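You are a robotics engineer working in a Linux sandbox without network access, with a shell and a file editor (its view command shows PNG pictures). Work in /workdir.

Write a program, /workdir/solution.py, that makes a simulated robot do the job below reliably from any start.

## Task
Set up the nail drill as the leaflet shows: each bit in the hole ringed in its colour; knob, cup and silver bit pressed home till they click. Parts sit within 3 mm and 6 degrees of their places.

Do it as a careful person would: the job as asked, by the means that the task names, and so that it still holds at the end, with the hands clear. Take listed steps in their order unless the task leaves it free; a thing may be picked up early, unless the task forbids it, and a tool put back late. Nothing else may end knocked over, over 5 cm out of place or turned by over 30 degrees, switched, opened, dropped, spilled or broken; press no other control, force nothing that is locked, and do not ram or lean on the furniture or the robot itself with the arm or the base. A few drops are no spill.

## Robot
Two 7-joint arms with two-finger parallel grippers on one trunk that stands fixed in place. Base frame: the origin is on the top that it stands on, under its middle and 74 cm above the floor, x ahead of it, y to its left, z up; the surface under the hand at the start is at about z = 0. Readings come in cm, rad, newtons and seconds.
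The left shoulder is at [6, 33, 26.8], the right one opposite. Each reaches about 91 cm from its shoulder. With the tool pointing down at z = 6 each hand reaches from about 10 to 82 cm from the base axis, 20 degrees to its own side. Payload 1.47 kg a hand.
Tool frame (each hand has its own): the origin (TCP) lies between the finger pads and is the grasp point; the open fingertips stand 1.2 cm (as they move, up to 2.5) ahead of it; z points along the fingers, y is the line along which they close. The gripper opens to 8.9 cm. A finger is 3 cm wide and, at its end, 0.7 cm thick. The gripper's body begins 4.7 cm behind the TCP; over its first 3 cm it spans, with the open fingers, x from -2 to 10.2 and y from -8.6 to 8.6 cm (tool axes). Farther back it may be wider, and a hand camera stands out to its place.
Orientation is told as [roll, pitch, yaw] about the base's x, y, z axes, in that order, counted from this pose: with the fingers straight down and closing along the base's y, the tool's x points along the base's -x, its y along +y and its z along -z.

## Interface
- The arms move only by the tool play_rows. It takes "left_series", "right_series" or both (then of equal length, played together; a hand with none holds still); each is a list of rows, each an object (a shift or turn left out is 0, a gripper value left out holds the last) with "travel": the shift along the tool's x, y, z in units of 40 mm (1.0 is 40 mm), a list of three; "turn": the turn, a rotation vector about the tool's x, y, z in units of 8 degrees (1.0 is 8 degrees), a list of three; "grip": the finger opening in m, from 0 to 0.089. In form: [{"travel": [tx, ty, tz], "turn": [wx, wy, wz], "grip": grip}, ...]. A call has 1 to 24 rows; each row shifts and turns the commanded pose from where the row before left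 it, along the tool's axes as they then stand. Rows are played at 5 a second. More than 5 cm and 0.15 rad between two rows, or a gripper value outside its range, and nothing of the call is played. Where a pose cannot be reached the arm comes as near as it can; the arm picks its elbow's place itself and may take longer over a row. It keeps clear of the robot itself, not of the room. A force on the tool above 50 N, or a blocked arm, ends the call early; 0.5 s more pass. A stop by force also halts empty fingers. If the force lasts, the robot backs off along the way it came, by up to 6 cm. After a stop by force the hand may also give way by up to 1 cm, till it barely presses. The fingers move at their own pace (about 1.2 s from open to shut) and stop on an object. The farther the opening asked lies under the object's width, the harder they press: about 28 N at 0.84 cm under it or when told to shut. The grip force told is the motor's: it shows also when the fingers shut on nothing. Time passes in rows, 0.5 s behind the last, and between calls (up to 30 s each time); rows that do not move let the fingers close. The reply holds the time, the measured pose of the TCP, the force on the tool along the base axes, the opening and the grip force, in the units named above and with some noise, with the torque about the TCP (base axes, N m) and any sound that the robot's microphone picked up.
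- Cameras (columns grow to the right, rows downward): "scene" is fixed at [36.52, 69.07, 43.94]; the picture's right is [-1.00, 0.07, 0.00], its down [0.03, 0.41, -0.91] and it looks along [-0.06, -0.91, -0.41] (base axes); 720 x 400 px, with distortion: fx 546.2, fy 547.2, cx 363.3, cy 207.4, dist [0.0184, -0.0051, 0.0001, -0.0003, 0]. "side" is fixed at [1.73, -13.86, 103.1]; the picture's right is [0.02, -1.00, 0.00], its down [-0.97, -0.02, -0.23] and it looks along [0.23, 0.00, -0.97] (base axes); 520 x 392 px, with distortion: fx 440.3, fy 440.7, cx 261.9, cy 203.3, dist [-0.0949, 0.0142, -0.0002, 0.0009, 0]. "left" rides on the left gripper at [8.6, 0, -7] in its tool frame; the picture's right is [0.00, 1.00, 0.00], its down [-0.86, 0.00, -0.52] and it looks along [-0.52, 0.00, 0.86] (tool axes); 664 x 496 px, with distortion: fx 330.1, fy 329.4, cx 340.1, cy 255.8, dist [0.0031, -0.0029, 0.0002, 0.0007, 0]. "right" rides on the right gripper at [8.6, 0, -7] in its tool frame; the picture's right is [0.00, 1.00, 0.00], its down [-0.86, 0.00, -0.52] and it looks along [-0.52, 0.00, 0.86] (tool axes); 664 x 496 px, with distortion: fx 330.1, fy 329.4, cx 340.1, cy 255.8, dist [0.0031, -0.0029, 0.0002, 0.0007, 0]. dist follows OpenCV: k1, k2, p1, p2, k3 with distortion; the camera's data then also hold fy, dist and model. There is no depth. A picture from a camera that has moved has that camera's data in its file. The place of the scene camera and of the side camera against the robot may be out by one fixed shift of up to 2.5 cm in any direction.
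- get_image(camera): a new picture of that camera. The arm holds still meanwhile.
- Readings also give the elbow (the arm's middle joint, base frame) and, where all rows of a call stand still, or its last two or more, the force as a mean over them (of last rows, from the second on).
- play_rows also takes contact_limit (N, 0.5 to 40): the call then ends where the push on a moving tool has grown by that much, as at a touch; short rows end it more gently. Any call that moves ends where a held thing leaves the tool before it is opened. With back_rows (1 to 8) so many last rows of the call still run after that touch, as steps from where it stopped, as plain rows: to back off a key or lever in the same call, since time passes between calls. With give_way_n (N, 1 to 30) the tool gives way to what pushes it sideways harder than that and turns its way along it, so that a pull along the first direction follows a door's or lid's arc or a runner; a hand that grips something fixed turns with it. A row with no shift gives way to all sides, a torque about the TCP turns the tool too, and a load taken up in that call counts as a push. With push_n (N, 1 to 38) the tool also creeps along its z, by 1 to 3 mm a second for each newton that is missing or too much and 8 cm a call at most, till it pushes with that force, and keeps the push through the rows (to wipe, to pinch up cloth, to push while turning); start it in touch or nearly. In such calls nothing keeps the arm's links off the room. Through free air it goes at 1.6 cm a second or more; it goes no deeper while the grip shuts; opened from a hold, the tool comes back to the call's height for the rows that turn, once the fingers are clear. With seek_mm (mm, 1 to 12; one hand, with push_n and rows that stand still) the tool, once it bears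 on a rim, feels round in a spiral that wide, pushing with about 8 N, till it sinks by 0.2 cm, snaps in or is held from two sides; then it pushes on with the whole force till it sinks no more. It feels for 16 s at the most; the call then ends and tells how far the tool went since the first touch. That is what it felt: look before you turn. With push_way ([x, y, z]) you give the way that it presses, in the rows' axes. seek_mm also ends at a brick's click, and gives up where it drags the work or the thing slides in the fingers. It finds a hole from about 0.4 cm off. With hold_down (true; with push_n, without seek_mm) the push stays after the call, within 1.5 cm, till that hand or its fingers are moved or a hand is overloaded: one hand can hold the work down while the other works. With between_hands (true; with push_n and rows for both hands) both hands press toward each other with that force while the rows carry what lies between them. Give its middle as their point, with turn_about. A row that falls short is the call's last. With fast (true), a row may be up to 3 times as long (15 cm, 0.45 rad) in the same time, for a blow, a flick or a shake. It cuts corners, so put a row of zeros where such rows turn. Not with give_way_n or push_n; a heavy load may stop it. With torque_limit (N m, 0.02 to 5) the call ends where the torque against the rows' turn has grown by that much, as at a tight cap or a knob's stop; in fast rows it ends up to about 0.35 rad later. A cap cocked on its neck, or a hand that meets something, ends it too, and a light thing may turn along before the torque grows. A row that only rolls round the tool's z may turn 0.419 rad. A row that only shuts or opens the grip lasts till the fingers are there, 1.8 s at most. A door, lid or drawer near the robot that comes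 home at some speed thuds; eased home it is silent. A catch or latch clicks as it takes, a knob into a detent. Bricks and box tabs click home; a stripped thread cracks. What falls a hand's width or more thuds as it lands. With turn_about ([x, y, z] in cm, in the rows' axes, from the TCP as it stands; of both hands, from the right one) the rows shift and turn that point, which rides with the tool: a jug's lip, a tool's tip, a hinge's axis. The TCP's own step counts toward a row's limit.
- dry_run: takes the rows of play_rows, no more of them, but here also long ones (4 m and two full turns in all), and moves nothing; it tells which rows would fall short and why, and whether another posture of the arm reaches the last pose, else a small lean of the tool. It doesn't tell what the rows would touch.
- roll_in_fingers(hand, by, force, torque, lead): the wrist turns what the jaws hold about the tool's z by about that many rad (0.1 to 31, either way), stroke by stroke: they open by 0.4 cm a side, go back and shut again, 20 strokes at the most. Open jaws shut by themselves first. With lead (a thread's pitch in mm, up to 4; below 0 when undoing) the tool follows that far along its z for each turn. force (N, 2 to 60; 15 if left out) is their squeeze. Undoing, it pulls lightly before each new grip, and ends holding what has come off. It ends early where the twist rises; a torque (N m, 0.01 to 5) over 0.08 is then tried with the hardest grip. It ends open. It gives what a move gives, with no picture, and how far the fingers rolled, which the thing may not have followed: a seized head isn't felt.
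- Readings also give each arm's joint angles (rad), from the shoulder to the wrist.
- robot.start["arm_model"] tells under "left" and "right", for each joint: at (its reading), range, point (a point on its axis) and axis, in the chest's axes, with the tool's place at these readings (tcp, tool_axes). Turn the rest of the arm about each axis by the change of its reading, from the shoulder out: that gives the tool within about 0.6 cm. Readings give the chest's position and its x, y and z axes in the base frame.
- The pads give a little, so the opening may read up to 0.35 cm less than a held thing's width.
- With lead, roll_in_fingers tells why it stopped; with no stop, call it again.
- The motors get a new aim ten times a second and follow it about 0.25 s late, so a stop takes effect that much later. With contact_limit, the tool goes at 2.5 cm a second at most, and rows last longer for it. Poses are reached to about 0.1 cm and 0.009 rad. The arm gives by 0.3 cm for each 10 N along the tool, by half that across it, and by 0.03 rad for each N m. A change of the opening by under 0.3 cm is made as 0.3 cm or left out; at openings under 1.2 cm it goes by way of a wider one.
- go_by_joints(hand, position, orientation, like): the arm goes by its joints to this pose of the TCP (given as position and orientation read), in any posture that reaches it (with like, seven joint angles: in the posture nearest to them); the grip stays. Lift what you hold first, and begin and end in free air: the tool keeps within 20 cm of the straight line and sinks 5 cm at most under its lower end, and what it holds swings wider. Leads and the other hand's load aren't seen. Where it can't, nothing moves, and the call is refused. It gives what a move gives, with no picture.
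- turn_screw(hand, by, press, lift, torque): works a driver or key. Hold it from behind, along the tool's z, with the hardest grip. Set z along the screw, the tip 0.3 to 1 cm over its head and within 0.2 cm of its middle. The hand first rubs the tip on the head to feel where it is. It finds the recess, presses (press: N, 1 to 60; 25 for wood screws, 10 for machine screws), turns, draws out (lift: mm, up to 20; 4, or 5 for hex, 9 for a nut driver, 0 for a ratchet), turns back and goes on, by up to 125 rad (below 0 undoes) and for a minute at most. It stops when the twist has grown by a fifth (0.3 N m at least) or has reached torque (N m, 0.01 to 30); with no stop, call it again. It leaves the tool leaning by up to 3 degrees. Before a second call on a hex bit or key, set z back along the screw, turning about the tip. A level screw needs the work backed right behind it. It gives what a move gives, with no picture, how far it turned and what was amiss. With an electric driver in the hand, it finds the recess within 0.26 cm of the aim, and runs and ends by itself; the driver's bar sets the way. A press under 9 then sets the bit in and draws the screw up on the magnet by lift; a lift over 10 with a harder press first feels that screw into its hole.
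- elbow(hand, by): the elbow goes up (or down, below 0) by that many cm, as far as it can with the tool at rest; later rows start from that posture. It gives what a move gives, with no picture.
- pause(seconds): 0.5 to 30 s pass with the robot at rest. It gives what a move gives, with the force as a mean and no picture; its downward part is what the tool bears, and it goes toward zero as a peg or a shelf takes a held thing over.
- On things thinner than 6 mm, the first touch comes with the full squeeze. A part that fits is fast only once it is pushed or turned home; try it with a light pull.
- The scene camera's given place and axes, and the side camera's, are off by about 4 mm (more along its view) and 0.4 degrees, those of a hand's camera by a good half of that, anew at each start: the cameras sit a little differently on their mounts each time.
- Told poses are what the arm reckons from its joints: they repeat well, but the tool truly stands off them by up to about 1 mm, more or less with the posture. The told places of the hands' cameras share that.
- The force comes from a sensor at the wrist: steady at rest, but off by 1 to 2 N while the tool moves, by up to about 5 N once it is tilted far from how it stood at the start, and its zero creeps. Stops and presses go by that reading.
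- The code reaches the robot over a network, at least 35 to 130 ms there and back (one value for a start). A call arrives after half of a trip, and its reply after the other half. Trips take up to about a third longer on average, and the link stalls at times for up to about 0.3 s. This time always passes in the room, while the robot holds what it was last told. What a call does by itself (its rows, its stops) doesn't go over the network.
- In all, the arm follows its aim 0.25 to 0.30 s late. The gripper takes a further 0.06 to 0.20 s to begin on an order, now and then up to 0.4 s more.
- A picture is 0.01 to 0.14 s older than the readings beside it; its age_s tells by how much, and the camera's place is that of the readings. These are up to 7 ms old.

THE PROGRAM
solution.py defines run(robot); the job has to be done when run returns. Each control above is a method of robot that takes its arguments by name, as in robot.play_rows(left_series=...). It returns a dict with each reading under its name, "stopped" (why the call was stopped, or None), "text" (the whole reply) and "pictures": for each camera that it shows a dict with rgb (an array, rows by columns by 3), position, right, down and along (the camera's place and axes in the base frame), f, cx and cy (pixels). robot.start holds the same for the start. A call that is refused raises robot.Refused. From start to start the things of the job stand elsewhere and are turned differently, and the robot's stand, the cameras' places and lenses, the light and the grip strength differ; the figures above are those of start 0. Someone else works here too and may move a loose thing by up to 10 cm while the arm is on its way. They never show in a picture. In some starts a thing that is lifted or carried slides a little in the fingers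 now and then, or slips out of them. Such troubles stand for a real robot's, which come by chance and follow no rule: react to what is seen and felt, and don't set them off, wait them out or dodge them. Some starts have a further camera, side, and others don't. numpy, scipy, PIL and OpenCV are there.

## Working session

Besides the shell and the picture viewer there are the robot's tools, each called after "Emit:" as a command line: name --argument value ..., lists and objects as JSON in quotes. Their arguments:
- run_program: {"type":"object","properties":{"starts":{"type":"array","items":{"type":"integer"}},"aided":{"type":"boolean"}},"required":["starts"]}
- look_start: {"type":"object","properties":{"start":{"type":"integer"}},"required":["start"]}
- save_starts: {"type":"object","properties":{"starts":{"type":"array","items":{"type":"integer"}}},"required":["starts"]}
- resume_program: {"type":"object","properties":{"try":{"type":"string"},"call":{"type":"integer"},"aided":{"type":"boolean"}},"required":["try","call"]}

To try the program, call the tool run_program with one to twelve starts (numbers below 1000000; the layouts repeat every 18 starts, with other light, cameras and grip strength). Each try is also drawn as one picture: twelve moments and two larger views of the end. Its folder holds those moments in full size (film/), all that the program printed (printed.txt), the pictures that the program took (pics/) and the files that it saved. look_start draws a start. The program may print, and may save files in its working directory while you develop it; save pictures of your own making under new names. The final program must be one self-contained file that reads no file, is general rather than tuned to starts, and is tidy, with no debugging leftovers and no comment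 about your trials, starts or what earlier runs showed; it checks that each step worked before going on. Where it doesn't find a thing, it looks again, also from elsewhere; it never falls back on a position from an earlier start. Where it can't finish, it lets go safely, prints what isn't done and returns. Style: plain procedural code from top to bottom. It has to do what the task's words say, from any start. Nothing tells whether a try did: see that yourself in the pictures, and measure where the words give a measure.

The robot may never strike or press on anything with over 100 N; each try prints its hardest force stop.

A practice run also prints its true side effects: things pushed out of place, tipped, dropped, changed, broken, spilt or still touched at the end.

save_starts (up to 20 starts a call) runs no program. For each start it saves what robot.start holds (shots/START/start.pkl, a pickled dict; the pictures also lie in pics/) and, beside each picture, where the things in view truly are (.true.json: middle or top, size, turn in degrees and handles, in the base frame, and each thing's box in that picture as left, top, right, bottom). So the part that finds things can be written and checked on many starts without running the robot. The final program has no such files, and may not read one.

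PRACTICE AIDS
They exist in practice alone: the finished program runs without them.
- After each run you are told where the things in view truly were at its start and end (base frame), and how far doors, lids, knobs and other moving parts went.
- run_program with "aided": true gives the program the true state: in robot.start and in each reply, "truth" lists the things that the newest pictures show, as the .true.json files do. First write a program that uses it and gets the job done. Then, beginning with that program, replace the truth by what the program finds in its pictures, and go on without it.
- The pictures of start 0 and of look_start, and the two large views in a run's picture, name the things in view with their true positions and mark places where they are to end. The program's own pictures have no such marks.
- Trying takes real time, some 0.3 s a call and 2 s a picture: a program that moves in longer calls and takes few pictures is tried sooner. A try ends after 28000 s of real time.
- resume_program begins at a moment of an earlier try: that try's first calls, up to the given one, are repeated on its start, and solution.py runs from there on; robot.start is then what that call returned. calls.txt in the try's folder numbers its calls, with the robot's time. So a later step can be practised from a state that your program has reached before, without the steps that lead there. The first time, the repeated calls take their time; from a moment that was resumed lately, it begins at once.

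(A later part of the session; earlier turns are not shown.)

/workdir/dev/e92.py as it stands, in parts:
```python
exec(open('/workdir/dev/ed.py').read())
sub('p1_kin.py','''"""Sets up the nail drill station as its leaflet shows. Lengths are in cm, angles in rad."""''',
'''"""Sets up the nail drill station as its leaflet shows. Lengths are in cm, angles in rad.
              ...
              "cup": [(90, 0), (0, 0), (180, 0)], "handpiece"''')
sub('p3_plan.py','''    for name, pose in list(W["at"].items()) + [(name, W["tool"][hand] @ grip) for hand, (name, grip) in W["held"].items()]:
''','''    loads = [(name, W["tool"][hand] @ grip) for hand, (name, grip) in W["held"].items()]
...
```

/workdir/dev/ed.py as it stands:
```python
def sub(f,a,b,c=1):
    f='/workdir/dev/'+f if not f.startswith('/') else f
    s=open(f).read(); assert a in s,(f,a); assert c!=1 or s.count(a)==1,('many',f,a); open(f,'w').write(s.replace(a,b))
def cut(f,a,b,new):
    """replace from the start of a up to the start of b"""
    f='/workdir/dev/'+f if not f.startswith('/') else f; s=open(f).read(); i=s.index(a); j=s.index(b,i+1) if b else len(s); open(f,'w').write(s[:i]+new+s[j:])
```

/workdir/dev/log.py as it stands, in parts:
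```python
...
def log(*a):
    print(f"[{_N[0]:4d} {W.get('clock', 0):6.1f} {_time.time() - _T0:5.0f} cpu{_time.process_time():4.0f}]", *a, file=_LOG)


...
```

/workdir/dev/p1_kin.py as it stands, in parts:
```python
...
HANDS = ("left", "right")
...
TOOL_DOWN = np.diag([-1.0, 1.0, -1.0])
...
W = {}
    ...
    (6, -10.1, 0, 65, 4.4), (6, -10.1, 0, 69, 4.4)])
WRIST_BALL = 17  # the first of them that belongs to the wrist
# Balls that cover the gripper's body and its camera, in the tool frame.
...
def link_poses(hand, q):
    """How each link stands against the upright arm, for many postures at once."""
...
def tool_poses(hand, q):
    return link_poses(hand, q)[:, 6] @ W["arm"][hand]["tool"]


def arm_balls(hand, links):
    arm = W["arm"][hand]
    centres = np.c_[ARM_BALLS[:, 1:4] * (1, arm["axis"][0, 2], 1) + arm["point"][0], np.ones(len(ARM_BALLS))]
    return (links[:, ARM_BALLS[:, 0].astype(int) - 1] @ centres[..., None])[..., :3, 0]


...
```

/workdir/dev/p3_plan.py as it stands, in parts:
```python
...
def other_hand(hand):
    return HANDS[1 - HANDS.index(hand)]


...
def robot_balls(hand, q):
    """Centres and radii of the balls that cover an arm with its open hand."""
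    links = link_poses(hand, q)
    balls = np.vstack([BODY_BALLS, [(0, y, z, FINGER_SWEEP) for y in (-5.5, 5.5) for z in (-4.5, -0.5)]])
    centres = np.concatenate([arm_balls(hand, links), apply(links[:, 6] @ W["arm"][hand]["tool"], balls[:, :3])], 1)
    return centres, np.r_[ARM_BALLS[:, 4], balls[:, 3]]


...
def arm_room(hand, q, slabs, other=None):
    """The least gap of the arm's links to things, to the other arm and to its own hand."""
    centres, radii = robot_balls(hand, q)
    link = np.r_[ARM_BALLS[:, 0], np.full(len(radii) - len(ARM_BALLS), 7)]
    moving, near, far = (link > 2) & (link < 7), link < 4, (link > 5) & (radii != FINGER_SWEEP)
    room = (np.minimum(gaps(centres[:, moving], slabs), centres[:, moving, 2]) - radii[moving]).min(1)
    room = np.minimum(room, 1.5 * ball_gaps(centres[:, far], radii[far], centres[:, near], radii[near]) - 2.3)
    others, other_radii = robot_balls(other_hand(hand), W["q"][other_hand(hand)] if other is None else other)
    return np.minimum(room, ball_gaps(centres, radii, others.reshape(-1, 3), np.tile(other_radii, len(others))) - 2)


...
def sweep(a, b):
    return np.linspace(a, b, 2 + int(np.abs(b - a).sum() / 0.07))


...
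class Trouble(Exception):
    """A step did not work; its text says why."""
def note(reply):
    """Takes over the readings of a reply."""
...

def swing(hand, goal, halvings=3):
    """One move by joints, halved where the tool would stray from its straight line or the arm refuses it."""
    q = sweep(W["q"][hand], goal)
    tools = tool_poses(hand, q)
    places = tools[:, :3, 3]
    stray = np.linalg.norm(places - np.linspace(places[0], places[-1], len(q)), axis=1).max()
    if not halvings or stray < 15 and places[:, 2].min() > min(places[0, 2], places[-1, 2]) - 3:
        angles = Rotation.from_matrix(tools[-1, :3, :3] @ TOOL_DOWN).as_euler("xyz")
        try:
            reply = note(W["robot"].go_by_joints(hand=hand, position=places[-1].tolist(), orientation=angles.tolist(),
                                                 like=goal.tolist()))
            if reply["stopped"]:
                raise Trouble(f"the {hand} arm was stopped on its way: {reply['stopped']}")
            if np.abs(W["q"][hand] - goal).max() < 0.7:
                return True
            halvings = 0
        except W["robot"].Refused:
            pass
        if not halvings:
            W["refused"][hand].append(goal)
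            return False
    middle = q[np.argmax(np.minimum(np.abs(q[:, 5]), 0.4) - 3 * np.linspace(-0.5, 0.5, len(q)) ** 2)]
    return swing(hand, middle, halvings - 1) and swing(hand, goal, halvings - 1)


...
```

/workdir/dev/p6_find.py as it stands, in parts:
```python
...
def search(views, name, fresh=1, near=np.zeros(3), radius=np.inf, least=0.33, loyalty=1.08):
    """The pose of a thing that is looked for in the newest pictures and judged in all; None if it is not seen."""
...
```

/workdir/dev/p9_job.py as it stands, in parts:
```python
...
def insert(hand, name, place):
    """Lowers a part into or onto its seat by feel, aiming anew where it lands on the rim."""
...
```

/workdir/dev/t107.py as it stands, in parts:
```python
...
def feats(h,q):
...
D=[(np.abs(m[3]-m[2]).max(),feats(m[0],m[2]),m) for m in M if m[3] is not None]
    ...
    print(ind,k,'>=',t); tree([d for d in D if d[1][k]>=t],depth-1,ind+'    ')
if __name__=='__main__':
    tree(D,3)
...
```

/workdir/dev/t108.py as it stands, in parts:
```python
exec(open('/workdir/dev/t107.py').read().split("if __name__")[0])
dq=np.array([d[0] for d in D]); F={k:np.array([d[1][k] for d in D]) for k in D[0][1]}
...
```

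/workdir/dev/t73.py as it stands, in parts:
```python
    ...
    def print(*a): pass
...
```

```bash
cd /workdir; sed -n 15,300p dev/p9_job.py
```

```text
                    found_at(name, moved)
    middle, holder, pose = middle_of(wanted, W["at"][wanted]), W["in"].get(wanted), None
    if holder == "rack":
        along = apply(inv(W["at"]["rack"]), middle)[0]
        pose = search_rack([view], wanted, [min(RACK_SLOTS, key=lambda x: abs(x - along))], 0.14)
    if pose is None:
        holder, pose = None, search([view], wanted, near=middle, radius=2)
    if pose is None:
        W["last seen"][wanted] = middle
        pose = search([view], wanted, near=middle, radius=11)
    log("recheck", wanted, round(max(one[0] for one in W["found"]), 2), pp(W["at"][wanted]), "->", None if pose is None else pp(pose))  #DEV
    if pose is None and np.linalg.norm(middle - W["missed at"]) < 0.7:
        return  # It has been found here anew from elsewhere, so it is this picture that shows it badly.
    if pose is None:
        W["missed at"] = middle
        forget(wanted, middle)
        raise Trouble(f"the {wanted} is not where it was")
    if wanted == "hood" and wanted in W["last seen"]:
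        pose = by_red_band([view], pose, W["at"][wanted])
    if has_like_ends(wanted, pose):
        if W["score"] < W["sure of ends"] and pose[:3, 2] @ W["at"][wanted][:3, 2] < -0.7:
            pose = reversed_pose(wanted, pose)
        W["sure of ends"] = max(W["sure of ends"], W["score"])
    found_at(wanted, pose, holder)


def forget(name, near):
    W["at"].pop(name, None)
    W["in"].pop(name, None)
    W["last seen"][name], W["views"], W["sure of ends"] = near, [], 0
    W["unseen"][:] = 1


def is_held(hand):
    return abs(W["width"][hand] - W["span"] + 0.1) < 0.45


def squared(name, grip):
    """The grip once the fingers have turned the part along their faces; a ball stays as it is."""
    axis, pivot = grip[:3, 2], apply(grip, Z * GRIPS[kind(name)][0])
    if name == "blue bit" or abs(axis[1]) > 0.9:
        return grip
    return frame(pivot, np.cross(axis, unit(axis * (1, 0, 1)))) @ frame(-pivot) @ grip


def roll_clear(name):
    """Rolls a lying part that the fingers cannot get round away from what hems it in, under their shut tips."""
    plan = plan_roll(name)
    log("roll", name, plan["hand"], round(plan["cost"], 1), plan["stroke"], pp(plan["path"][1]))  #DEV
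    if not np.isfinite(plan["cost"]):
        raise Trouble(f"there is no way to take the {name}")
    hand, tool, stroke = plan["hand"], plan["path"][1], plan["stroke"]
    W["trying"] = hand, tool
    park(other_hand(hand), tool[:3, 3])
    set_width(hand, 0)
    travel(hand, plan["q"])
    move(hand, (shifted(tool, Z * 1.5), 1.5))
    move(hand, (tool, 0.4), (shifted(tool, Z * -0.7), 0.12), contact_limit=3)
    log("roll landing", W["tool"][hand][:3, 3] - tool[:3, 3])  #DEV
    if W["tool"][hand][2, 3] < tool[2, 3] + 0.2:
        rows = rows_between(W["tool"][hand], shifted(W["tool"][hand], stroke), 0.25)
        play(hand, [{}] * 2 + rows + [{}] * 2, push_n=4)
        W["at"][name] = shifted(W["at"][name], stroke / 2)
    rise_clear(hand, 7)
    set_width(hand, OPEN)


def fetch(name, place):
    """Takes up a part so that it can be brought to its place."""
    for count in range(5):
        plan = plan_fetch(name, W["at"][name], place)
        if plan["cost"] > 9:
            others = [plan_fetch(name, W["at"][name], None, manner) for manner in manners(name, W["at"][name])]
            plan = min([plan] + others, key=lambda one: one["cost"] + 5 * (one is not plan))
        hand, opening = plan["hand"], plan["opening"]
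        log("plan", name, hand, round(plan["cost"], 1), round(opening, 1), pp(plan["hold"]))  #DEV
        if not np.isfinite(plan["cost"]):
            if count and is_lying(W["at"][name]):
                roll_clear(name)
            if not look_closely(middle_of(name, W["at"][name]), circle(0.8, 5 + count), 17):
                raise Trouble(f"there is no way to take the {name}")
            review(W["views"][-1], name)
            continue
        W["trying"] = hand, plan["path"][1]
        park(other_hand(hand), W["at"][name][:3, 3])
        if abs(W["width"][hand] - opening) > 0.3:
            set_width(hand, opening)
        travel(hand, plan["q"])
        review(look(hand), name)
        pose = spun_like(name, W["at"][name], plan["path"][1] @ inv(plan["hold"]))
        path = pick_paths(pose[None], plan["hold"][None], plan["length"])[0]
        near = np.linalg.norm(path[0, 1, :3, 3] - plan["path"][1, :3, 3]) < 1.5
        if near and np.linalg.norm(turn_between(path[0, 1], plan["path"][1])) < 0.2 and np.isfinite(
                hand_costs(path, opening, obstacles((name,)))[0]):
            break
    else:
        raise Trouble(f"the {name} cannot be come at")
    above, tool = path[0]
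    W["span"], touch = plan["span"], is_lying(pose) and plan["span"] < 2
    move(hand, (between(above, tool, 0.25), 1.5))
    last_leg = (shifted(tool, Z * -0.4), 0.12) if touch else (tool, 0.2)
    reply = move(hand, (shifted(tool, Z * 0.6), 0.5), last_leg, contact_limit=5)
    log("pick landing", W["tool"][hand][:3, 3] - tool[:3, 3])  #DEV
    if W["tool"][hand][2, 3] > tool[2, 3] + 0.4:
        move(hand, (above, 1.5))
        raise Trouble(f"the fingers met something over the {name}: {reply['stopped']}")
    grip = inv(W["tool"][hand]) @ pose
    set_width(hand, 0)
    if not is_held(hand):
        set_width(hand, opening)
        move(hand, (above, 1.5))
        raise Trouble(f"the fingers did not close on the {name}")
    W["held"][hand], W["sure of ends"] = (name, squared(name, between(inv(plan["hold"]), grip, 0.5))), 0
    del W["at"][name]
    W["in"].pop(name, None)
    rise = above[:3, 3] - tool[:3, 3]
    steady(move(hand, (shifted(W["tool"][hand], 0.35 * rise), 0.5), (shifted(W["tool"][hand], rise), 1.5)), name)


def steady(reply, name):
    if reply["stopped"]:
        raise Trouble(f"stopped with the {name}: {reply['stopped']}")


def rise_clear(hand, height):
    """Straight up; the first step takes up what the arm has given under a push."""
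    tool = W["tool"][hand]
    move(hand, (shifted(tool, Z * 1.4), 1.5))
    move(hand, (shifted(W["tool"][hand], Z * (tool[2, 3] + height - W["tool"][hand][2, 3])), 1.5))


def lay_aside(hand, name, place):
    """Leaves the held part on the table, where it can be taken in a better way."""
    plan = plan_aside(hand, name, place)
    if not np.isfinite(plan["cost"]):
        raise Trouble(f"there is no room to lay the {name} down")
    log("aside", name, round(plan["cost"], 1), pp(plan["path"][1]))  #DEV
    W["trying"] = hand, plan["path"][1]
    carry(hand, plan["q"])
    set_down(hand, plan["path"][1])


def set_down(hand, tool):
    """Lowers the held part until it touches, and leaves it there."""
    move(hand, (shifted(tool, Z * 0.7), 0.4), (shifted(tool, Z * -0.5), 0.12), contact_limit=4)
    name, grip = W["held"].pop(hand)
    found_at(name, W["tool"][hand] @ grip)
    W["last seen"][name] = W["at"][name][:3, 3]
    set_width(hand, W["span"] + LET_GO)
    rise_clear(hand, 5)


# ---------------------------------------------------------------- measuring a part against its seat

def watch(hand, name, place, high, low, anew=False):
    """Brings the other hand's camera to where it sees the part and its seat from a second side, or from a new one.

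    The working hand will go between the tool poses high and low.
    """
    before = (W["tool"][other_hand(hand)] @ W["mount"][other_hand(hand)])[:3, 3]
    pose, mouth = shifted(home(place), high[:3, 3] - low[:3, 3]), apply(home(place), Z * place["depth"])
    own = (high @ W["mount"][hand])[:3, 3] - mouth
    distance = 18 + 1.1 * model(name)["reach"]
    slabs, eyes, costs = hand_slabs(high, W["width"][hand]) + occluders(), [], []
    points = np.vstack([pose[:3, 3], mouth + 0.2 * Z, apply(pose, model(name)["skin"])])
    for bearing in np.arange(20) * np.pi / 10:
        for rise, farther in ((0.35, 0), (0.55, 0), (0.8, 0), (0.45, 8), (0.7, 8)):
            eyes.append(mouth + (distance + farther) * (rot(Z * bearing) @ rot(-Y * rise) @ X))
            unseen = blocked(points, eyes[-1], slabs).any(1)
            across = abs(np.sin(bearing - np.arctan2(own[1], own[0])))
            costs.append(6 * unseen[2:].mean() + 4 * unseen[:2].sum() + 5 * (1 - across) ** 1.5 + farther / 5
                         + anew * np.clip(12 - 0.8 * np.linalg.norm(eyes[-1] - before), 0, 8))
    tools = np.concatenate([viewpoints(other_hand(hand), eye, mouth + 1.5 * Z, 8) for eye in eyes])
    sink = low[:3, 3] - W["tool"][hand][:3, 3]
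    wrist = arm_balls(hand, link_poses(hand, W["q"][hand]))[0, WRIST_BALL:]
    reserved = hand_slabs(low, W["width"][hand]) + [post(ball + sink - 4 * Z, ball, 4.5) for ball in wrist]
    crossed = np.maximum(0, SIDE[hand] * (apply(tools, [-25 * Z])[:, 0, 1] - mouth[1]))
    if not stand_at(other_hand(hand), tools, np.repeat(costs, 8) + crossed / 8, reserved):
        print(f"the {name} is watched by one camera only")
    log("watch cost", round(costs[np.linalg.norm(np.array(eyes) - (W["tool"][other_hand(hand)] @ W["mount"][other_hand(hand)])[:3, 3], axis=1).argmin()], 1), "of", round(min(costs), 1))  #DEV


def tool_for(hand, place, height, aim=(0, 0)):
    """The tool pose that holds the part square over its seat, at a height."""
    name, grip = W["held"][hand]
    return spun_like(name, home(place), W["tool"][hand] @ grip) @ frame((*aim, height)) @ inv(grip)


def height_over(hand, place):
    return (inv(home(place)) @ W["tool"][hand] @ W["held"][hand][1])[2, 3]


def track(views, name, pose, axes, slack, stray, others, tries, enough=0.72):
    """Fits a thing from its expected pose and from others round it; gives the best and how well that is borne out.

    Slack tells how far it is likely to be off along and about the axes, and stray how far after a mishap.
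    """
    found = []
    for count in range(tries):
        off = W["dice"].normal(0, stray) * (count > 1)
        start = axes @ frame(off[:3], off[3:]) @ inv(axes) @ pose
        fitted, borne, total = fit(views, name, start, np.divide(stray if count else slack, 3), axes,
                                   others=others, spans=(10, 6, 3, 2))
        colour, seen = np.hstack([agreement(view, name, fitted[None], 0 * open_pixels(view), others) for view in views])
        score = borne * (colour @ seen / (seen.sum() + 0.01)) ** 0.5 * min(1, total / 60)
        change = inv(axes) @ fitted @ inv(pose) @ axes
        surprise = np.sum((np.r_[change[:3, 3], turn_between(np.eye(4), change)] / np.add(slack, 0.003)) ** 2)
        found.append((score * (0.8 + 0.2 * np.exp(-surprise / 8)) * (0.95 if count else 1), score, fitted))
        if count == 0 and found[0][0] > enough:
            break
    _, score, fitted = max(found, key=lambda one: one[0])
    log("    track", name, round(score, 2), "of", len(found), "first", round(found[0][1], 2), "moved", (inv(axes) @ fitted @ inv(pose) @ axes)[:3, 3], np.degrees(turn_between(pose, fitted) @ axes[:3, :3]))  #DEV
    return fitted, score


def look_at_seat(hand, name, place, pose):
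    """Pictures of both hands' cameras, brought into accord by how each shows the part's holder."""
    views = [{**look(one), "shadow": 0.8} for one in (hand, other_hand(hand))]
    holder, shape = ("base", "base with cup") if place["holder"] == "cup" else (place["holder"],) * 2
    others = occluders((holder, place["holder"], name)) + slabs_of(name, pose) * (name != "hood")
    axes = W["at"][holder] @ frame(model(holder)["middle"])
    slack = np.array((0.2, 0.2, 0.2, 0.03, 0.03, 0) if holder == "handpiece" else (0.2, 0.2, 0.15, 0, 0, 0.02))
    seen, score = track(views, shape, W["at"][holder], axes, slack, 3 * slack, others, 5)
    if score < 0.25:
        seen = search(views, "base", 2, W["at"]["base"][:3, 3], 11)
        if seen is not None:
            found_at("base", seen)
        raise Trouble(f"the {holder} is not where it was")
    mouth = seen @ inv(W["at"][holder]) @ home(place) @ frame(Z * place["depth"])
    own = align([(views[0], shape, seen)], (0.06, 0.06, 0.06, 0.002, 0.002, 0.002), mouth, others, (4, 3, 2))[0]
    place_at(holder, shifted(seen, (own @ mouth - mouth)[:3, 3]))
    slack = np.array((0.2, 0.2, 0.2, 0.008, 0.008, 0.008))
    seen = track(views[1:], shape, W["at"][holder], views[1]["camera"], slack, 1.5 * slack, others, 6)[0]
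    log("    view shifts", (own @ mouth - mouth)[:3, 3], (seen @ inv(W["at"][holder]) @ mouth - mouth)[:3, 3])  #DEV
    views[1]["camera"] = W["at"][holder] @ inv(seen) @ views[1]["camera"]
    return views


def shows_closed_end(views, cup):
    """Whether the pictures show the cup's upper end, and no dark mouth in it."""
    centre, rim = (apply(cup, circle(radius) + 4.4 * Z) for radius in (0.6, 1.47))
    darker = []
    for view in views:
        covered = hidden(view, centre, occluders(("cup",))) | (sample(view["free"], project(view, centre)) < 0.5)
        if not covered.any() and unit(view["camera"][:3, 3] - centre[0]) @ cup[:3, 2] > 0.2:
            inner, outer = (np.median(sample(shades(view), project(view, ring))[:, 0]) for ring in (centre, rim))
            darker.append(outer - inner)
    log("  mouth", np.round(darker, 2))  #DEV
    return max(darker, default=1) < 0.4


def upended(name, pose):
    return pose @ frame(2 * model(name)["middle"], np.pi * X)


def measure_grip(hand, place, least=0.3, first=False):
    """Finds how the part sits in the fingers; tells how well the pictures bear that out."""
    name, grip = W["held"][hand]
    if not is_held(hand):
        raise Trouble(f"the {name} left the fingers")
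    pose, angular = W["tool"][hand] @ grip, name in ("block", "hood")
    views = look_at_seat(hand, name, place, pose)
    axes, slack = pose @ frame(Z * GRIPS[kind(name)][0]), (0.1, 0.06, 0.1, 0.02, 0.035, 0.015 * angular)
    stray, tries, enough = (0.3, 0.15, 0.4, 0.06, 0.1, 0.03 * angular), 12, 0.72
    if name == "blue bit":
        slack, stray, tries, enough = (0.1, 0.06, 0.1, 0.12, 0.12, 0), (0.1, 0.05, 0.1, 0.2, 0.15, 0), 30, 0.85
    seen, score = track(views, name, pose, axes, slack, stray, occluders(), tries, enough)
    if score < 0.42:
        wide = track(views, name, pose, axes, slack, (0.7, 0.15, 0.8, 0.15, 0.45, 0.03 * angular), occluders(), 40)
        if wide[1] > max(0.45, score + 0.13):
            seen, score = wide
    if first and name in W["last seen"] and not angular:
        pivot = apply(seen, Z * GRIPS[name][0]) if name.endswith("bit") else middle_of(name, seen)
        turns = [frame(pivot, W["tool"][hand][:3, 1] * np.pi * i / 8) @ frame(-pivot) for i in range(1, 16)]
        slack, stray = np.multiply(slack, 4), (0.3, 0.05, 0.3, 0, 0.1, 0)
        tumbled = max((track(views, name, turn @ seen, turn @ axes, slack, stray, occluders(), 7) for turn in turns),
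                      key=lambda one: one[1])
        log("  tumbled", round(score, 2), round(tumbled[1], 2), round(tumbled[0][:3, 2] @ seen[:3, 2], 2))  #DEV
        if tumbled[1] > max(0.45, score + 0.05):
            (seen, score), W["sure of ends"] = tumbled, np.inf
    keep(views, [(name, seen), (place["holder"], W["at"][place["holder"]])])  #DEV
    if score > least:
        if name == "cup" and shows_closed_end(views, seen):
            seen = upended(name, seen)
        if name == "hood" and name in W["last seen"]:
            seen = by_red_band(views, seen, seen)
```

```bash
cd /workdir; cat dev/t104.py; cat dev/t105.py; ls runs | tail -30; cat dev/build.sh; ls dev/*dev* dev/d*.py 2>/dev/null
```

```text
import re,glob,numpy as np
R=[]
for f in sorted(glob.glob('runs/0[23]*_start*/log.txt')):
    prev={}
    for l in open(f):
        m=re.search(r'\[ *(\d+) .*go_b (\w) 0 +(\[.*?\]) F.* dq([\d.]+) q\[(.*?)\]',l)
        if m:
            q=np.array(m[5].replace('-',' -').split(),float)
            if 'STOP' not in l: R.append((float(m[4]),f[5:-8],int(m[1]),m[2],q,prev.get(m[2]),m[3]))
            prev[m[2]]=q
d=np.array([r[0] for r in R]); print(len(d),[(t,int((d>t).sum())) for t in (0.05,0.1,0.15,0.2,0.3,0.4,0.5,0.7)])
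for r in sorted(R,key=lambda r:-r[0])[:45]: print(*r)
Q=np.array([r[4] for r in R])
for j,b in ((1,np.arange(-1.6,1.6,0.3)),(3,np.arange(0.6,3.2,0.3)),(5,np.arange(-1.5,3,0.4)),(2,np.arange(-2,2,0.4))):
    print('joint',j+1)
    for a,c in zip(b,b[1:]):
        k=(Q[:,j]>=a)&(Q[:,j]<c)
        if k.sum()>3: print(f'  {a:.1f} n={k.sum()} p50 {np.median(d[k]):.2f} p95 {np.percentile(d[k],95):.2f} max {d[k].max():.2f}')
exec(open('/workdir/dev/env.py').read())
import re
R=[]
for f in sorted(glob.glob('runs/0[23]*_start*/log.txt')):
    if int(f[5:8])<23: continue
    prev={}; L=open(f).read().split('\n')
    for i,l in enumerate(L):
        m=re.search(r'\[ *(\d+) .*go_b (\w) 0 +(\[.*?\]) F.* g ([\d.]+) +dq([\d.]+) q\[(.*?)\]',l)
        if m:
            h={'l':'left','r':'right'}[m[2]]
            q=np.array(m[6].replace('-',' -').split(),float)
            if 'STOP' not in l and h in prev:
                t=tool_poses(h,q)[0]; p=np.array(eval(m[3]))
                R.append((float(m[5]),p[0],p[1]*SIDE[h],p[2],t[2,2],t[0,2],np.abs(q-prev[h]).max(),float(m[4])>10,tool_poses(h,prev[h])[0,2,2],tool_poses(h,prev[h])[0,2,3],int(f.split('start')[1][:-8])%18==12 and h=='left'))
            prev[h]=q
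R=np.array(R,float); bad=R[:,0]>0.35
print(len(R),bad.sum(),'held',(bad&(R[:,7]>0)).sum(),'lay12 left',(R[:,10]>0).sum(),(bad&(R[:,10]>0)).sum())
for j,n,b in ((1,'x',np.arange(-30,80,10)),(2,'y',np.arange(-30,90,10)),(3,'z',np.arange(0,100,8)),(4,'toolz',np.arange(-1.01,1.2,0.2)),(5,'toolx',np.arange(-1.01,1.2,0.25)),(8,'prev toolz',np.arange(-1.01,1.2,0.2))):
    print(n,' '.join(f'{a:.1f}:{bad[(R[:,j]>=a)&(R[:,j]<c)].sum()}/{((R[:,j]>=a)&(R[:,j]<c)).sum()}' for a,c in zip(b,b[1:])))
for tz in (0.3,0,-0.2,-0.4):
  for z in (45,55,99):
    k=(R[:,4]<tz)&(R[:,3]<z); print(tz,z,bad[k].sum(),k.sum(),'| out',bad[~k].sum(),(~k).sum())
k=(R[:,4]<-0.2)&bad
print(R[k].round(2))
032_start111
033_start112
033_start113
033_start114
033_start115
033_start116
033_start117
034_start118
034_start119
034_start120
034_start121
034_start122
034_start123
035_start120
036_start120
036_start138
036_start156
037_start120
038_start0
038_start120
038_start13
038_start2
039_start120
040_start120
041_start1
041_start2
041_start4
041_start5
041_start7
041_start8
#!/bin/bash
cd /workdir; cat dev/p[0-9]_*.py dev/log.py $1 > solution.py; python -m pyflakes solution.py 2>/dev/null; python -c "import ast;ast.parse(open('solution.py').read())"
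dev/drops.py
```

```bash
cd /workdir; grep -h "go_b.*STOP" runs/*/log.txt | sed 's/.*STOP//' | sed 's/[0-9.]\+/N/g' | cut -c1-200 | sort | uniq -c | sort -rn | head; cat dev/log.py; cat dev/ed.py; cat > dev/t109.py <<'E'
exec(open('/workdir/dev/t107.py').read().split("if __name__")[0])
import re
dq=np.array([d[0] for d in D]); F={k:np.array([d[1][k] for d in D]) for k in D[0][1]}
s=(F['e_t']>=0)&(F['q2']<-1.1); print('low q2, e_t ok',s.sum(),(dq[s]>0.25).sum())
for h in HANDS: print(h,feats(h,np.array([1.9,-0.35,-2.0,1.1,0,1.8,0]))['e_t'], arm_balls(h,link_poses(h,W['q'][h]))[0,10], feats(h,W['q'][h])['ez'])
R=[]
for f in sorted(glob.glob('runs/0[23]*_start*/log.txt')):
    if int(f[5:8])<23 or int(f[5:8])>38: continue
    L=open(f).read().split('\n')
    for i,l in enumerate(L):
        m=re.search(r'\[ *(\d+) .*go_b (\w) 0 +(\[.*?\]) F.* g ([\d.]+) +dq([\d.]+) q\[(.*?)\]',l)
        if m and 'STOP' not in l:
            h={'l':'left','r':'right'}[m[2]]
            q=np.array(m[6].replace('-',' -').split(),float)
            last=not(i+1<len(L) and f'go_b {m[2]}' in L[i+1])
            ft=feats(h,q)
            R.append((float(m[5]),ft['e_t'],last,ft['tz'],float(m[4])>10))
R=np.array(R,float); print(len(R))
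for lo,hi in ((-99,-10),(-10,-5),(-5,-2),(-2,0),(0,2),(2,5),(5,10),(10,99)):
    s=(R[:,1]>=lo)&(R[:,1]<hi); print(lo,hi,s.sum(),'final',(s&(R[:,2]>0)).sum(),'bad',(s&(R[:,0]>0.35)).sum())
print(R[R[:,0]>0.35].round(2))
E
python dev/t109.py
```

```text
      2  stopped (left hand): the held thing left the tool; the commanded pose is now the measured  ['stopped (left hand): the held thing left the tool; the commanded pose is now the measured one']
      1  stopped (right hand): the held thing left the tool; the commanded pose is now the measured ['stopped (right hand): the held thing left the tool; the commanded pose is now the measured one']
      1  stopped (right hand): the held thing left the tool; the commanded pose is now the measured ['heard: thud', 'stopped (right hand): the held thing left the tool; the commanded pose is now the measured 
      1  stopped (left hand): the held thing left the tool; the commanded pose is now the measured  ['heard: thud, thud, thud', 'stopped (left hand): the held thing left the tool; the commanded pose is now th


# ================================================================ development only
import pickle as _pickle, time as _time, traceback as _tb
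_LOG = open("log.txt", "a", buffering=1)
_T0 = _time.time()
_N = [0]
np.set_printoptions(precision=2, suppress=True, linewidth=200)


def log(*a):
    print(f"[{_N[0]:4d} {W.get('clock', 0):6.1f} {_time.time() - _T0:5.0f} cpu{_time.process_time():4.0f}]", *a, file=_LOG)


def pp(p):
    return f"{p[:3, 3].round(2)} z{p[:3, 2].round(3)} yaw{np.degrees(yaw_of(p)):.1f}"


class _Spy:
    def __init__(self, robot):
        self.r, self.start, self.Refused = robot, robot.start, robot.Refused

    def __getattr__(self, name):
        def call(**k):
            _N[0] += 1
            try:
                r = getattr(self.r, name)(**k)
            except self.Refused as e:
                _N[0] -= 1
                log("   REFUSED", name, str(e)[:200], np.round(k.get("like", 0), 2))
                raise
            W["clock"] = r.get("clock", W.get("clock", 0))
            hard = [l for l in r.get("text", "").split("\n") if l.startswith(("hardest press", "stops so far"))]
            if hard and hard[0] != W.get("hard", hard[0] if " 0 N" in hard[0] else None):
                log("   PRESS", hard, {h: r.get(h + "_joint angles") for h in HANDS}, "like", np.round(k.get("like", 0), 3), "from", W["q"], r["stopped"])
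            if hard:
                W["hard"] = hard[0]
            if "truth" in r:
                W["truth"] = r["truth"]
            if name in ("play_rows", "go_by_joints"):
                h = k.get("hand") or ("left" if "left_series" in k else "right")
                o = {a: b for a, b in k.items() if a not in ("hand", "left_series", "right_series", "position", "orientation", "like")}
                n = len(k.get(h + "_series", []))
                extra = [l for l in r["text"].split("\n") if any(w in l.lower() for w in ("sound", "click", "thud", "short", "left the", "slid", "heard", "seek", "touch"))]
                dq = f" dq{np.abs(np.subtract(k['like'], r[h + '_joint angles'])).max():.2f} q{np.round(r[h + '_joint angles'], 1)}" if "like" in k else ""
                log("   ", name[:4], h[0], n, o or "", r[h + "_position"], "F", r[h + "_contact_force"], "w", r[h + "_width"], "g", r[h + "_gripper_force"], dq,
                    "STOP " + str(r["stopped"])[:90] if r["stopped"] else "", [e[:200] for e in extra] or "")
            elif name == "dry_run":
                log("    dry", r["text"][:200])
            return r
        return call


_look = look


def look(hand):
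    v = _look(hand)
    v["id"] = _N[0]
    d = {k: x for k, x in v.items() if k in ("hand", "rgb", "tool", "camera", "focal", "centre", "dist", "width", "q", "id", "other hand")}
    d["at"], d["held"], d["mount"], d["truth"] = dict(W["at"]), dict(W["held"]), dict(W["mount"]), W.get("truth")
    d["rgb"] = cv2.imencode(".png", d["rgb"])[1]
    _pickle.dump(d, open(f"v{_N[0]:04d}.pkl", "wb"))
    log("    look", hand, pp(v["tool"]))
    return v


_begin = begin


def begin(robot):
    _begin(_Spy(robot))


def keep(views, items):
    """Saves crops with the fitted outlines."""
    ims = []
    for v in views:
        n, p = items[0]
        u = project(v, apply(p, model(n)["skin"]))
        c, h = (u.min(0) + u.max(0)) / 2, max(60, np.ptp(u, axis=0).max() * 0.75)
        s = 200 / h
        M = np.array([[s, 0, 200 - s * c[0]], [0, s, 200 - s * c[1]]])
        im = cv2.warpAffine((255 * (v["rgb"][:, :, ::-1] / 255.) ** 0.7).astype(np.uint8), M, (400, 400), flags=cv2.INTER_CUBIC)
        for k, (n, p) in enumerate(items):
            loc, st = contours(v, n, p, occluders((n,)))
            for e in project(v, apply(p, loc)) @ M[:, :2].T + M[:, 2]:
                cv2.circle(im, (int(e[0] * 16), int(e[1] * 16)), 12, (0, 255, 0) if k == 0 else (0, 200, 255), -1, cv2.LINE_AA, 4)
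        ims.append(im)
    im = np.hstack(ims)
    cv2.putText(im, f"{_N[0]} {items[0][0]}", (4, 14), 0, 0.5, (0, 0, 255), 1)
    cv2.imwrite(f"k{_N[0]:04d}.jpg", im)


RESUME = None
LEFT = [99]


def checkpoint():
    d = {k: v for k, v in W.items() if k not in ("robot", "views", "models", "found")}
    _pickle.dump(d, open(f"c{_N[0]:04d}.pkl", "wb"))
    log("checkpoint")
    LEFT[0] -= 1
    if LEFT[0] < 0:
        raise Trouble("dev stop")


def resumed(robot):
    if RESUME:
        W.update(_pickle.load(open(RESUME, "rb")), robot=_Spy(robot), views=[])
        _N[0] = int(RESUME[-8:-4])
        W.setdefault("refused", {h: [] for h in HANDS})
        W.setdefault("clicks", 0), W.setdefault("faults", []), W.setdefault("mistaken", [])
        W.setdefault("failed", {h: [] for h in HANDS}), W.setdefault("been", {h: [] for h in HANDS})
        note(robot.start)
    return RESUME


def said(reply):
    return [l[:400] for l in reply["text"].split("\n") if l and not l.startswith(("left_", "right_", "chest", "clock"))]
def sub(f,a,b,c=1):
    f='/workdir/dev/'+f if not f.startswith('/') else f
    s=open(f).read(); assert a in s,(f,a); assert c!=1 or s.count(a)==1,('many',f,a); open(f,'w').write(s.replace(a,b))
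def cut(f,a,b,new):
    """replace from the start of a up to the start of b"""
    f='/workdir/dev/'+f if not f.startswith('/') else f; s=open(f).read(); i=s.index(a); j=s.index(b,i+1) if b else len(s); open(f,'w').write(s[:i]+new+s[j:])
low q2, e_t ok 26 0
left 5.4615740515545355 [ 1.77 38.04 55.82] 55.839162189886736
right 5.464061546024681 [  3.57 -41.84  55.11] 55.137219323761066
8904
-99 -10 247 final 30 bad 65
-10 -5 62 final 9 bad 17
-5 -2 72 final 8 bad 14
-2 0 55 final 9 bad 11
0 2 43 final 6 bad 11
2 5 135 final 35 bad 29
5 10 225 final 126 bad 6
10 99 8065 final 4601 bad 16
[[  1.17  -8.52   0.    57.56   0.  ]
 [  0.61   2.11   1.    46.48   0.  ]
 [  0.82  -2.39   0.    56.26   0.  ]
 [  0.41   5.54   1.    32.97   0.  ]
 [  0.93   0.32   0.    47.84   0.  ]
 [  1.99  -6.48   1.    56.8    0.  ]
 [  1.56  -4.42   0.    17.75   0.  ]
 [  0.4    2.63   1.    53.47   0.  ]
 [  0.56   2.63   1.    53.47   0.  ]
 [  0.82   2.63   0.    53.47   0.  ]
 [  0.81   2.63   0.    53.47   0.  ]
 [  0.81   2.63   0.    53.47   0.  ]
 [  0.81   2.63   1.    53.47   0.  ]
 [  0.81   2.63   0.    53.47   0.  ]
 [  0.81   2.63   0.    53.47   0.  ]
 [  0.81   2.63   0.    53.47   0.  ]
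 [  0.81   2.63   1.    53.47   0.  ]
 [  0.81   2.63   0.    53.47   0.  ]
 [  0.81   2.63   0.    53.47   0.  ]
 [  0.81   2.63   0.    53.47   0.  ]
 [  0.81   2.63   1.    53.47   0.  ]
 [  0.41   2.63   1.    53.47   0.  ]
 [  0.44 -13.28   0.    60.31   0.  ]
 [  0.55   2.64   1.    53.47   0.  ]
 [  0.64  37.44   0.    18.66   0.  ]
 [  0.37  34.93   0.    21.18   0.  ]
 [  0.66  37.44   0.    18.66   0.  ]
 [  0.37  34.93   0.    21.18   0.  ]
 [  0.59  32.28   0.    23.82   0.  ]
 [  2.39 -14.64   0.    59.31   0.  ]
 [  2.73  -5.14   0.    52.1    0.  ]
 [  0.36  34.37   0.    21.73   0.  ]
 [  1.07 -40.68   0.    87.64   1.  ]
 [  0.87   0.05   0.    36.87   0.  ]
 [  1.55  -4.42   0.    17.75   0.  ]
 [  2.09 -22.03   0.    74.61   0.  ]
 [  0.6  -16.43   0.    58.74   0.  ]
 [  0.37  36.36   0.    15.58   0.  ]
 [  2.46 -11.93   0.    54.03   0.  ]
 [  2.41 -17.37   0.    69.93   0.  ]
 [  1.69 -20.07   1.    67.12   0.  ]
 [  3.47 -15.39   0.    59.95   0.  ]
 [  0.58 -17.92   0.    62.66   0.  ]
 [  0.41  -1.62   0.    52.53   0.  ]
 [  0.65 -44.46   0.    81.01   0.  ]
 [  1.89 -14.82   0.    63.95   0.  ]
 [  0.82 -33.21   0.    75.5    0.  ]
 [  1.32 -35.81   0.    66.58   0.  ]
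 [  2.76 -10.54   0.    57.56   0.  ]
 [  1.21 -32.34   0.    74.65   0.  ]
 [  2.34  -1.45   0.    55.03   0.  ]
 [  3.23  -5.56   0.    47.85   0.  ]
 [  0.65  -0.71   0.    45.46   0.  ]
 [  2.55   1.73   0.    50.83   0.  ]
 [  3.16   3.27   0.    38.94   0.  ]
 [  3.74   1.58   0.    47.36   0.  ]
 [  3.44 -23.13   0.    72.07   0.  ]
 [  0.57 -32.13   0.    76.8    0.  ]
 [  1.82  -4.21   1.    46.42   0.  ]
 [  2.64   4.89   0.    41.97   0.  ]
 [  2.89  -8.     0.    55.05   0.  ]
 [  0.42 -28.05   0.    70.33   0.  ]
 [  0.42 -30.8    0.    64.81   0.  ]
 [  0.61 -24.95   0.    69.51   0.  ]
 [  1.48 -25.04   0.    76.     0.  ]
 [  0.74 -29.35   0.    76.83   0.  ]
 [  0.38 -31.91   0.    83.68   0.  ]
 [  0.81 -36.69   0.    90.12   0.  ]
 [  2.04 -49.12   0.    95.97   0.  ]
 [  2.36  12.93   0.    21.05   0.  ]
 [  2.37  15.68   0.    17.8    0.  ]
 [  2.41  12.8    0.    17.3    0.  ]
 [  3.08   0.93   0.    47.69   0.  ]
 [  2.31 -22.76   0.    73.28   0.  ]
 [  2.8   -0.74   0.    44.94   0.  ]
 [  1.27   3.19   0.    41.01   0.  ]
 [  3.58 -17.44   0.    62.21   0.  ]
 [  1.8  -18.39   1.    65.36   0.  ]
 [  4.11 -19.53   0.    64.09   0.  ]
 [  0.46 -29.1    0.    69.16   0.  ]
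 [  0.79 -29.4    0.    80.97   0.  ]
 [  0.7  -30.46   1.    81.14   0.  ]
 [  0.63  19.08   0.    26.43   0.  ]
 [  2.03 -18.83   0.    69.79   0.  ]
 [  2.17   6.15   0.    47.77   0.  ]
 [  3.19 -11.83   1.    60.63   0.  ]
 [  0.37  -3.37   0.    42.18   0.  ]
 [  3.11  -8.56   0.    43.14   0.  ]
 [  0.46  -5.76   0.    40.33   0.  ]
 [  0.54  -3.58   0.    47.53   0.  ]
 [  0.59   3.34   0.    42.68   0.  ]
 [  0.59   3.34   0.    42.68   0.  ]
 [  2.4  -12.92   0.    59.62   0.  ]
 [  3.04  -0.25   1.    49.2    0.  ]
 [  0.53   7.18   0.    27.82   0.  ]
 [  0.53   7.18   0.    27.82   0.  ]
 [  2.93  -5.74   0.    59.69   0.  ]
 [  1.52 -46.07   0.    98.51   0.  ]
 [  1.26 -52.55   0.    96.95   0.  ]
 [  1.13 -35.08   1.    78.08   0.  ]
 [  3.59  15.18   0.    31.78   0.  ]
 [  2.89   3.3    1.    45.83   0.  ]
 [  0.6  -18.24   0.    55.09   0.  ]
 [  0.46 -41.37   0.    85.05   0.  ]
 [  2.78  -6.89   0.    53.92   0.  ]
 [  2.42  -4.97   0.    55.93   0.  ]
 [  1.37   0.15   0.    32.01   0.  ]
 [  0.36  37.96   1.    18.15   0.  ]
 [  3.26   4.75   0.    45.93   0.  ]
 [  2.35 -24.14   0.    68.53   0.  ]
 [  0.72 -23.58   0.    77.53   0.  ]
 [  0.44 -12.37   0.    61.48   0.  ]
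 [  2.91 -10.9    0.    66.66   0.  ]
 [  3.33 -14.36   0.    65.17   0.  ]
 [  1.29  -1.99   0.    53.3    0.  ]
 [  1.13 -36.47   0.    85.27   0.  ]
 [  2.03 -19.49   0.    63.44   0.  ]
 [  1.22  -7.11   0.    48.82   0.  ]
 [  2.11  -0.35   0.    42.64   0.  ]
 [  0.36  35.45   0.    20.65   1.  ]
 [  1.25  -6.53   0.    37.62   0.  ]
 [  2.16  -1.88   0.    43.8    0.  ]
 [  1.48 -15.63   0.    60.03   0.  ]
 [  1.27   2.1    0.    51.15   0.  ]
 [  0.59  -4.98   0.    58.04   0.  ]
 [  2.59   2.12   0.    51.24   0.  ]
 [  3.4    0.28   0.    48.82   0.  ]
 [  0.62  -4.57   0.    49.25   0.  ]
 [  2.21 -12.25   1.    51.84   0.  ]
 [  4.25 -20.96   0.    67.92   0.  ]
 [  2.88   3.27   0.    47.54   0.  ]
 [  1.98  -5.97   0.    54.19   0.  ]
 [  0.38 -20.77   0.    67.64   0.  ]
 [  2.99  -1.21   0.    45.98   0.  ]
 [  0.57   2.42   0.    39.04   0.  ]
 [  2.04 -15.14   0.    65.24   0.  ]
 [  2.81 -10.51   0.    59.64   0.  ]
 [  0.68 -35.68   0.    80.08   0.  ]
 [  0.91 -43.97   0.    95.     0.  ]
 [  0.68 -48.24   0.    95.8    0.  ]
 [  2.94  -1.75   0.    48.78   0.  ]
 [  3.17  12.3    0.    43.19   0.  ]
 [  2.82   3.94   0.    48.64   0.  ]
 [  2.31   7.61   0.    44.96   0.  ]
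 [  2.5    6.25   0.    42.86   0.  ]
 [  2.68   0.28   0.    41.64   0.  ]
 [  0.6  -13.37   0.    52.45   0.  ]
 [  1.35 -38.88   0.    72.08   0.  ]
 [  1.7  -16.93   0.    70.75   0.  ]
 [  2.04  -3.2    0.    50.16   0.  ]
 [  0.45  -2.18   0.    35.37   0.  ]
 [  2.27 -10.05   0.    57.08   0.  ]
 [  0.49  -2.81   0.    53.49   0.  ]
 [  2.61 -13.21   0.    68.24   0.  ]
 [  0.65   1.2    1.    52.38   0.  ]
 [  0.45 -53.13   0.    95.41   0.  ]
 [  0.77  24.17   0.    31.93   0.  ]
 [  3.16  -5.26   0.    50.03   0.  ]
 [  2.24   0.26   0.    52.31   0.  ]
 [  1.75  -3.72   0.    54.68   0.  ]
 [  2.18  -9.85   0.    56.9    0.  ]
 [  0.56  -3.72   1.    55.29   0.  ]
 [  1.58  -7.68   0.    55.99   0.  ]
 [  0.68 -12.81   1.    56.89   0.  ]
 [  0.44 -11.65   1.    61.43   0.  ]
 [  2.3   -0.35   0.    52.94   0.  ]
 [  2.27  -6.79   0.    57.7    0.  ]
 [  2.3    0.87   0.    51.71   0.  ]
 [  2.33  -6.52   0.    57.43   0.  ]]
```

```bash
cd /workdir; mkdir -p bak/dev_final1; cp dev/p[0-9]_*.py bak/dev_final1/; cat > /tmp/e1.py <<'E'
import sys; sys.path.insert(0,'/workdir/dev')
from ed import *
sub('p1_kin.py','''WRIST_BALL = 17  # the first of them that belongs to the wrist''','''ELBOW_BALL, WRIST_BALL = 10, 17  # the one at the elbow, and the first that belongs to the wrist''')
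sub('p3_plan.py','''    """The least gap of the arm's links to things, to the other arm and to its own hand."""
''','''    """The least gap of the arm's links to things, to the other arm and to its own hand.

    The elbow's height over the tool counts as such a gap: without it, the arm may choose a posture of its own.
    """
''')
sub('p3_plan.py','''    others, other_radii = robot_balls(other_hand(hand), W["q"]''','''    room = np.minimum(room, centres[:, ELBOW_BALL, 2] - tool_poses(hand, q)[:, 2, 3])
    others, other_radii = robot_balls(other_hand(hand), W["q"]''')
cut('p3_plan.py','def swing(','    middle = q[np.argmax','''def go_to(hand, q):
    """One move by joints; None if the arm refuses it."""
    tool = tool_poses(hand, q)[0]
    angles = Rotation.from_matrix(tool[:3, :3] @ TOOL_DOWN).as_euler("xyz")
    try:
        return note(W["robot"].go_by_joints(hand=hand, position=tool[:3, 3].tolist(), orientation=angles.tolist(),
                                            like=q.tolist()))
    except W["robot"].Refused:
        return None


def swing(hand, goal, halvings=3):
    """A move by joints, halved where the tool would stray from its straight line or the arm refuses it.

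    An arm that meets something goes back the way it came.
    """
    q = sweep(W["q"][hand], goal)
    places = tool_poses(hand, q)[:, :3, 3]
    stray = np.linalg.norm(places - np.linspace(places[0], places[-1], len(q)), axis=1).max()
    if not halvings or stray < 15 and places[:, 2].min() > min(places[0, 2], places[-1, 2]) - 3:
        reply = go_to(hand, goal)
        if reply and reply["stopped"]:
            if "left the tool" not in reply["stopped"]:
                W["refused"][hand].append(goal)
                go_to(hand, q[0])
            raise Trouble(f"the {hand} arm was stopped on its way: {reply['stopped']}")
        if reply and np.abs(W["q"][hand] - goal).max() < 0.7:
            return True
        if reply or not halvings:
            W["refused"][hand].append(goal)
            return False
''')
E
python /tmp/e1.py; diff bak/dev_final1/p3_plan.py dev/p3_plan.py; cat dev/t106.py | head -50; ls runs/036_start120/c*.pkl runs/036_start138/c*.pkl; cat dev/seg.sh
```

```text
85c85,88
<     """The least gap of the arm's links to things, to the other arm and to its own hand."""
---
>     """The least gap of the arm's links to things, to the other arm and to its own hand.
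> 
>     The elbow's height over the tool counts as such a gap: without it, the arm may choose a posture of its own.
>     """
90a94
>     room = np.minimum(room, centres[:, ELBOW_BALL, 2] - tool_poses(hand, q)[:, 2, 3])
300a305,315
> def go_to(hand, q):
>     """One move by joints; None if the arm refuses it."""
>     tool = tool_poses(hand, q)[0]
>     angles = Rotation.from_matrix(tool[:3, :3] @ TOOL_DOWN).as_euler("xyz")
>     try:
>         return note(W["robot"].go_by_joints(hand=hand, position=tool[:3, 3].tolist(), orientation=angles.tolist(),
>                                             like=q.tolist()))
>     except W["robot"].Refused:
>         return None
> 
> 
302c317,320
<     """One move by joints, halved where the tool would stray from its straight line or the arm refuses it."""
---
>     """A move by joints, halved where the tool would stray from its straight line or the arm refuses it.
> 
>     An arm that meets something goes back the way it came.
>     """
304,305c322
<     tools = tool_poses(hand, q)
<     places = tools[:, :3, 3]
---
>     places = tool_poses(hand, q)[:, :3, 3]
308,319c325,333
<         angles = Rotation.from_matrix(tools[-1, :3, :3] @ TOOL_DOWN).as_euler("xyz")
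<         try:
<             reply = note(W["robot"].go_by_joints(hand=hand, position=places[-1].tolist(), orientation=angles.tolist(),
<                                                  like=goal.tolist()))
<             if reply["stopped"]:
<                 raise Trouble(f"the {hand} arm was stopped on its way: {reply['stopped']}")
<             if np.abs(W["q"][hand] - goal).max() < 0.7:
<                 return True
<             halvings = 0
<         except W["robot"].Refused:
<             pass
<         if not halvings:
---
>         reply = go_to(hand, goal)
>         if reply and reply["stopped"]:
>             if "left the tool" not in reply["stopped"]:
>                 W["refused"][hand].append(goal)
>                 go_to(hand, q[0])
>             raise Trouble(f"the {hand} arm was stopped on its way: {reply['stopped']}")
>         if reply and np.abs(W["q"][hand] - goal).max() < 0.7:
>             return True
>         if reply or not halvings:
exec(open('/workdir/dev/env.py').read())
M=[m for f in sorted(glob.glob('runs/041_*/moves.pkl')) for m in pickle.load(open(f,'rb'))]
print(len(M),sum(m[3] is None for m in M))
np.set_printoptions(precision=2)
D=[(np.abs(m[3]-m[2]).max(),m) for m in M if m[3] is not None]
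d=np.array([x[0] for x in D]); print([(t,int((d>t).sum())) for t in (0.05,0.1,0.15,0.2,0.3,0.5,1,2)])
for x,m in sorted(D,key=lambda x:-x[0])[:110:2]:
    c,r=robot_balls(m[0],m[2]); t=tool_poses(m[0],m[2])[0]
    print(f'{x:.2f}',m[0][0],'like',m[2],'got',m[3],'elbow',c[0,10].round(0),'tool',t[:3,3].round(0))
print([ (m[4],m[5]) for m in M if m[3] is not None and (m[4] or len(m[5])>0)][:5])
runs/036_start120/c0038.pkl
runs/036_start120/c0076.pkl
runs/036_start120/c0106.pkl
runs/036_start120/c0135.pkl
runs/036_start120/c0161.pkl
runs/036_start138/c0038.pkl
runs/036_start138/c0065.pkl
runs/036_start138/c0096.pkl
runs/036_start138/c0127.pkl
runs/036_start138/c0164.pkl
#!/bin/bash
# seg.sh RUN lo hi [exclude] [width]
awk -v lo=$2 -v hi=$3 '{s=$0; sub(/^\[ */,"",s); n=s+0; if(n>=lo&&n<=hi)print}' /workdir/runs/$1/log.txt | grep -vE "${4:-go_b|look|checkp|view shifts|track (block|base|cup|handp)}" | sed -E "s/'push_way[^}]*//; s/^\[ *([0-9]+)[^]]*\] */\1 /; s/stopped in row ([0-9]+).*/row \1/; s/\[.(left|right) joints allow[^]]*\]//; s/'contact_limit'/cl/" | cut -c1-${5:-200}
```

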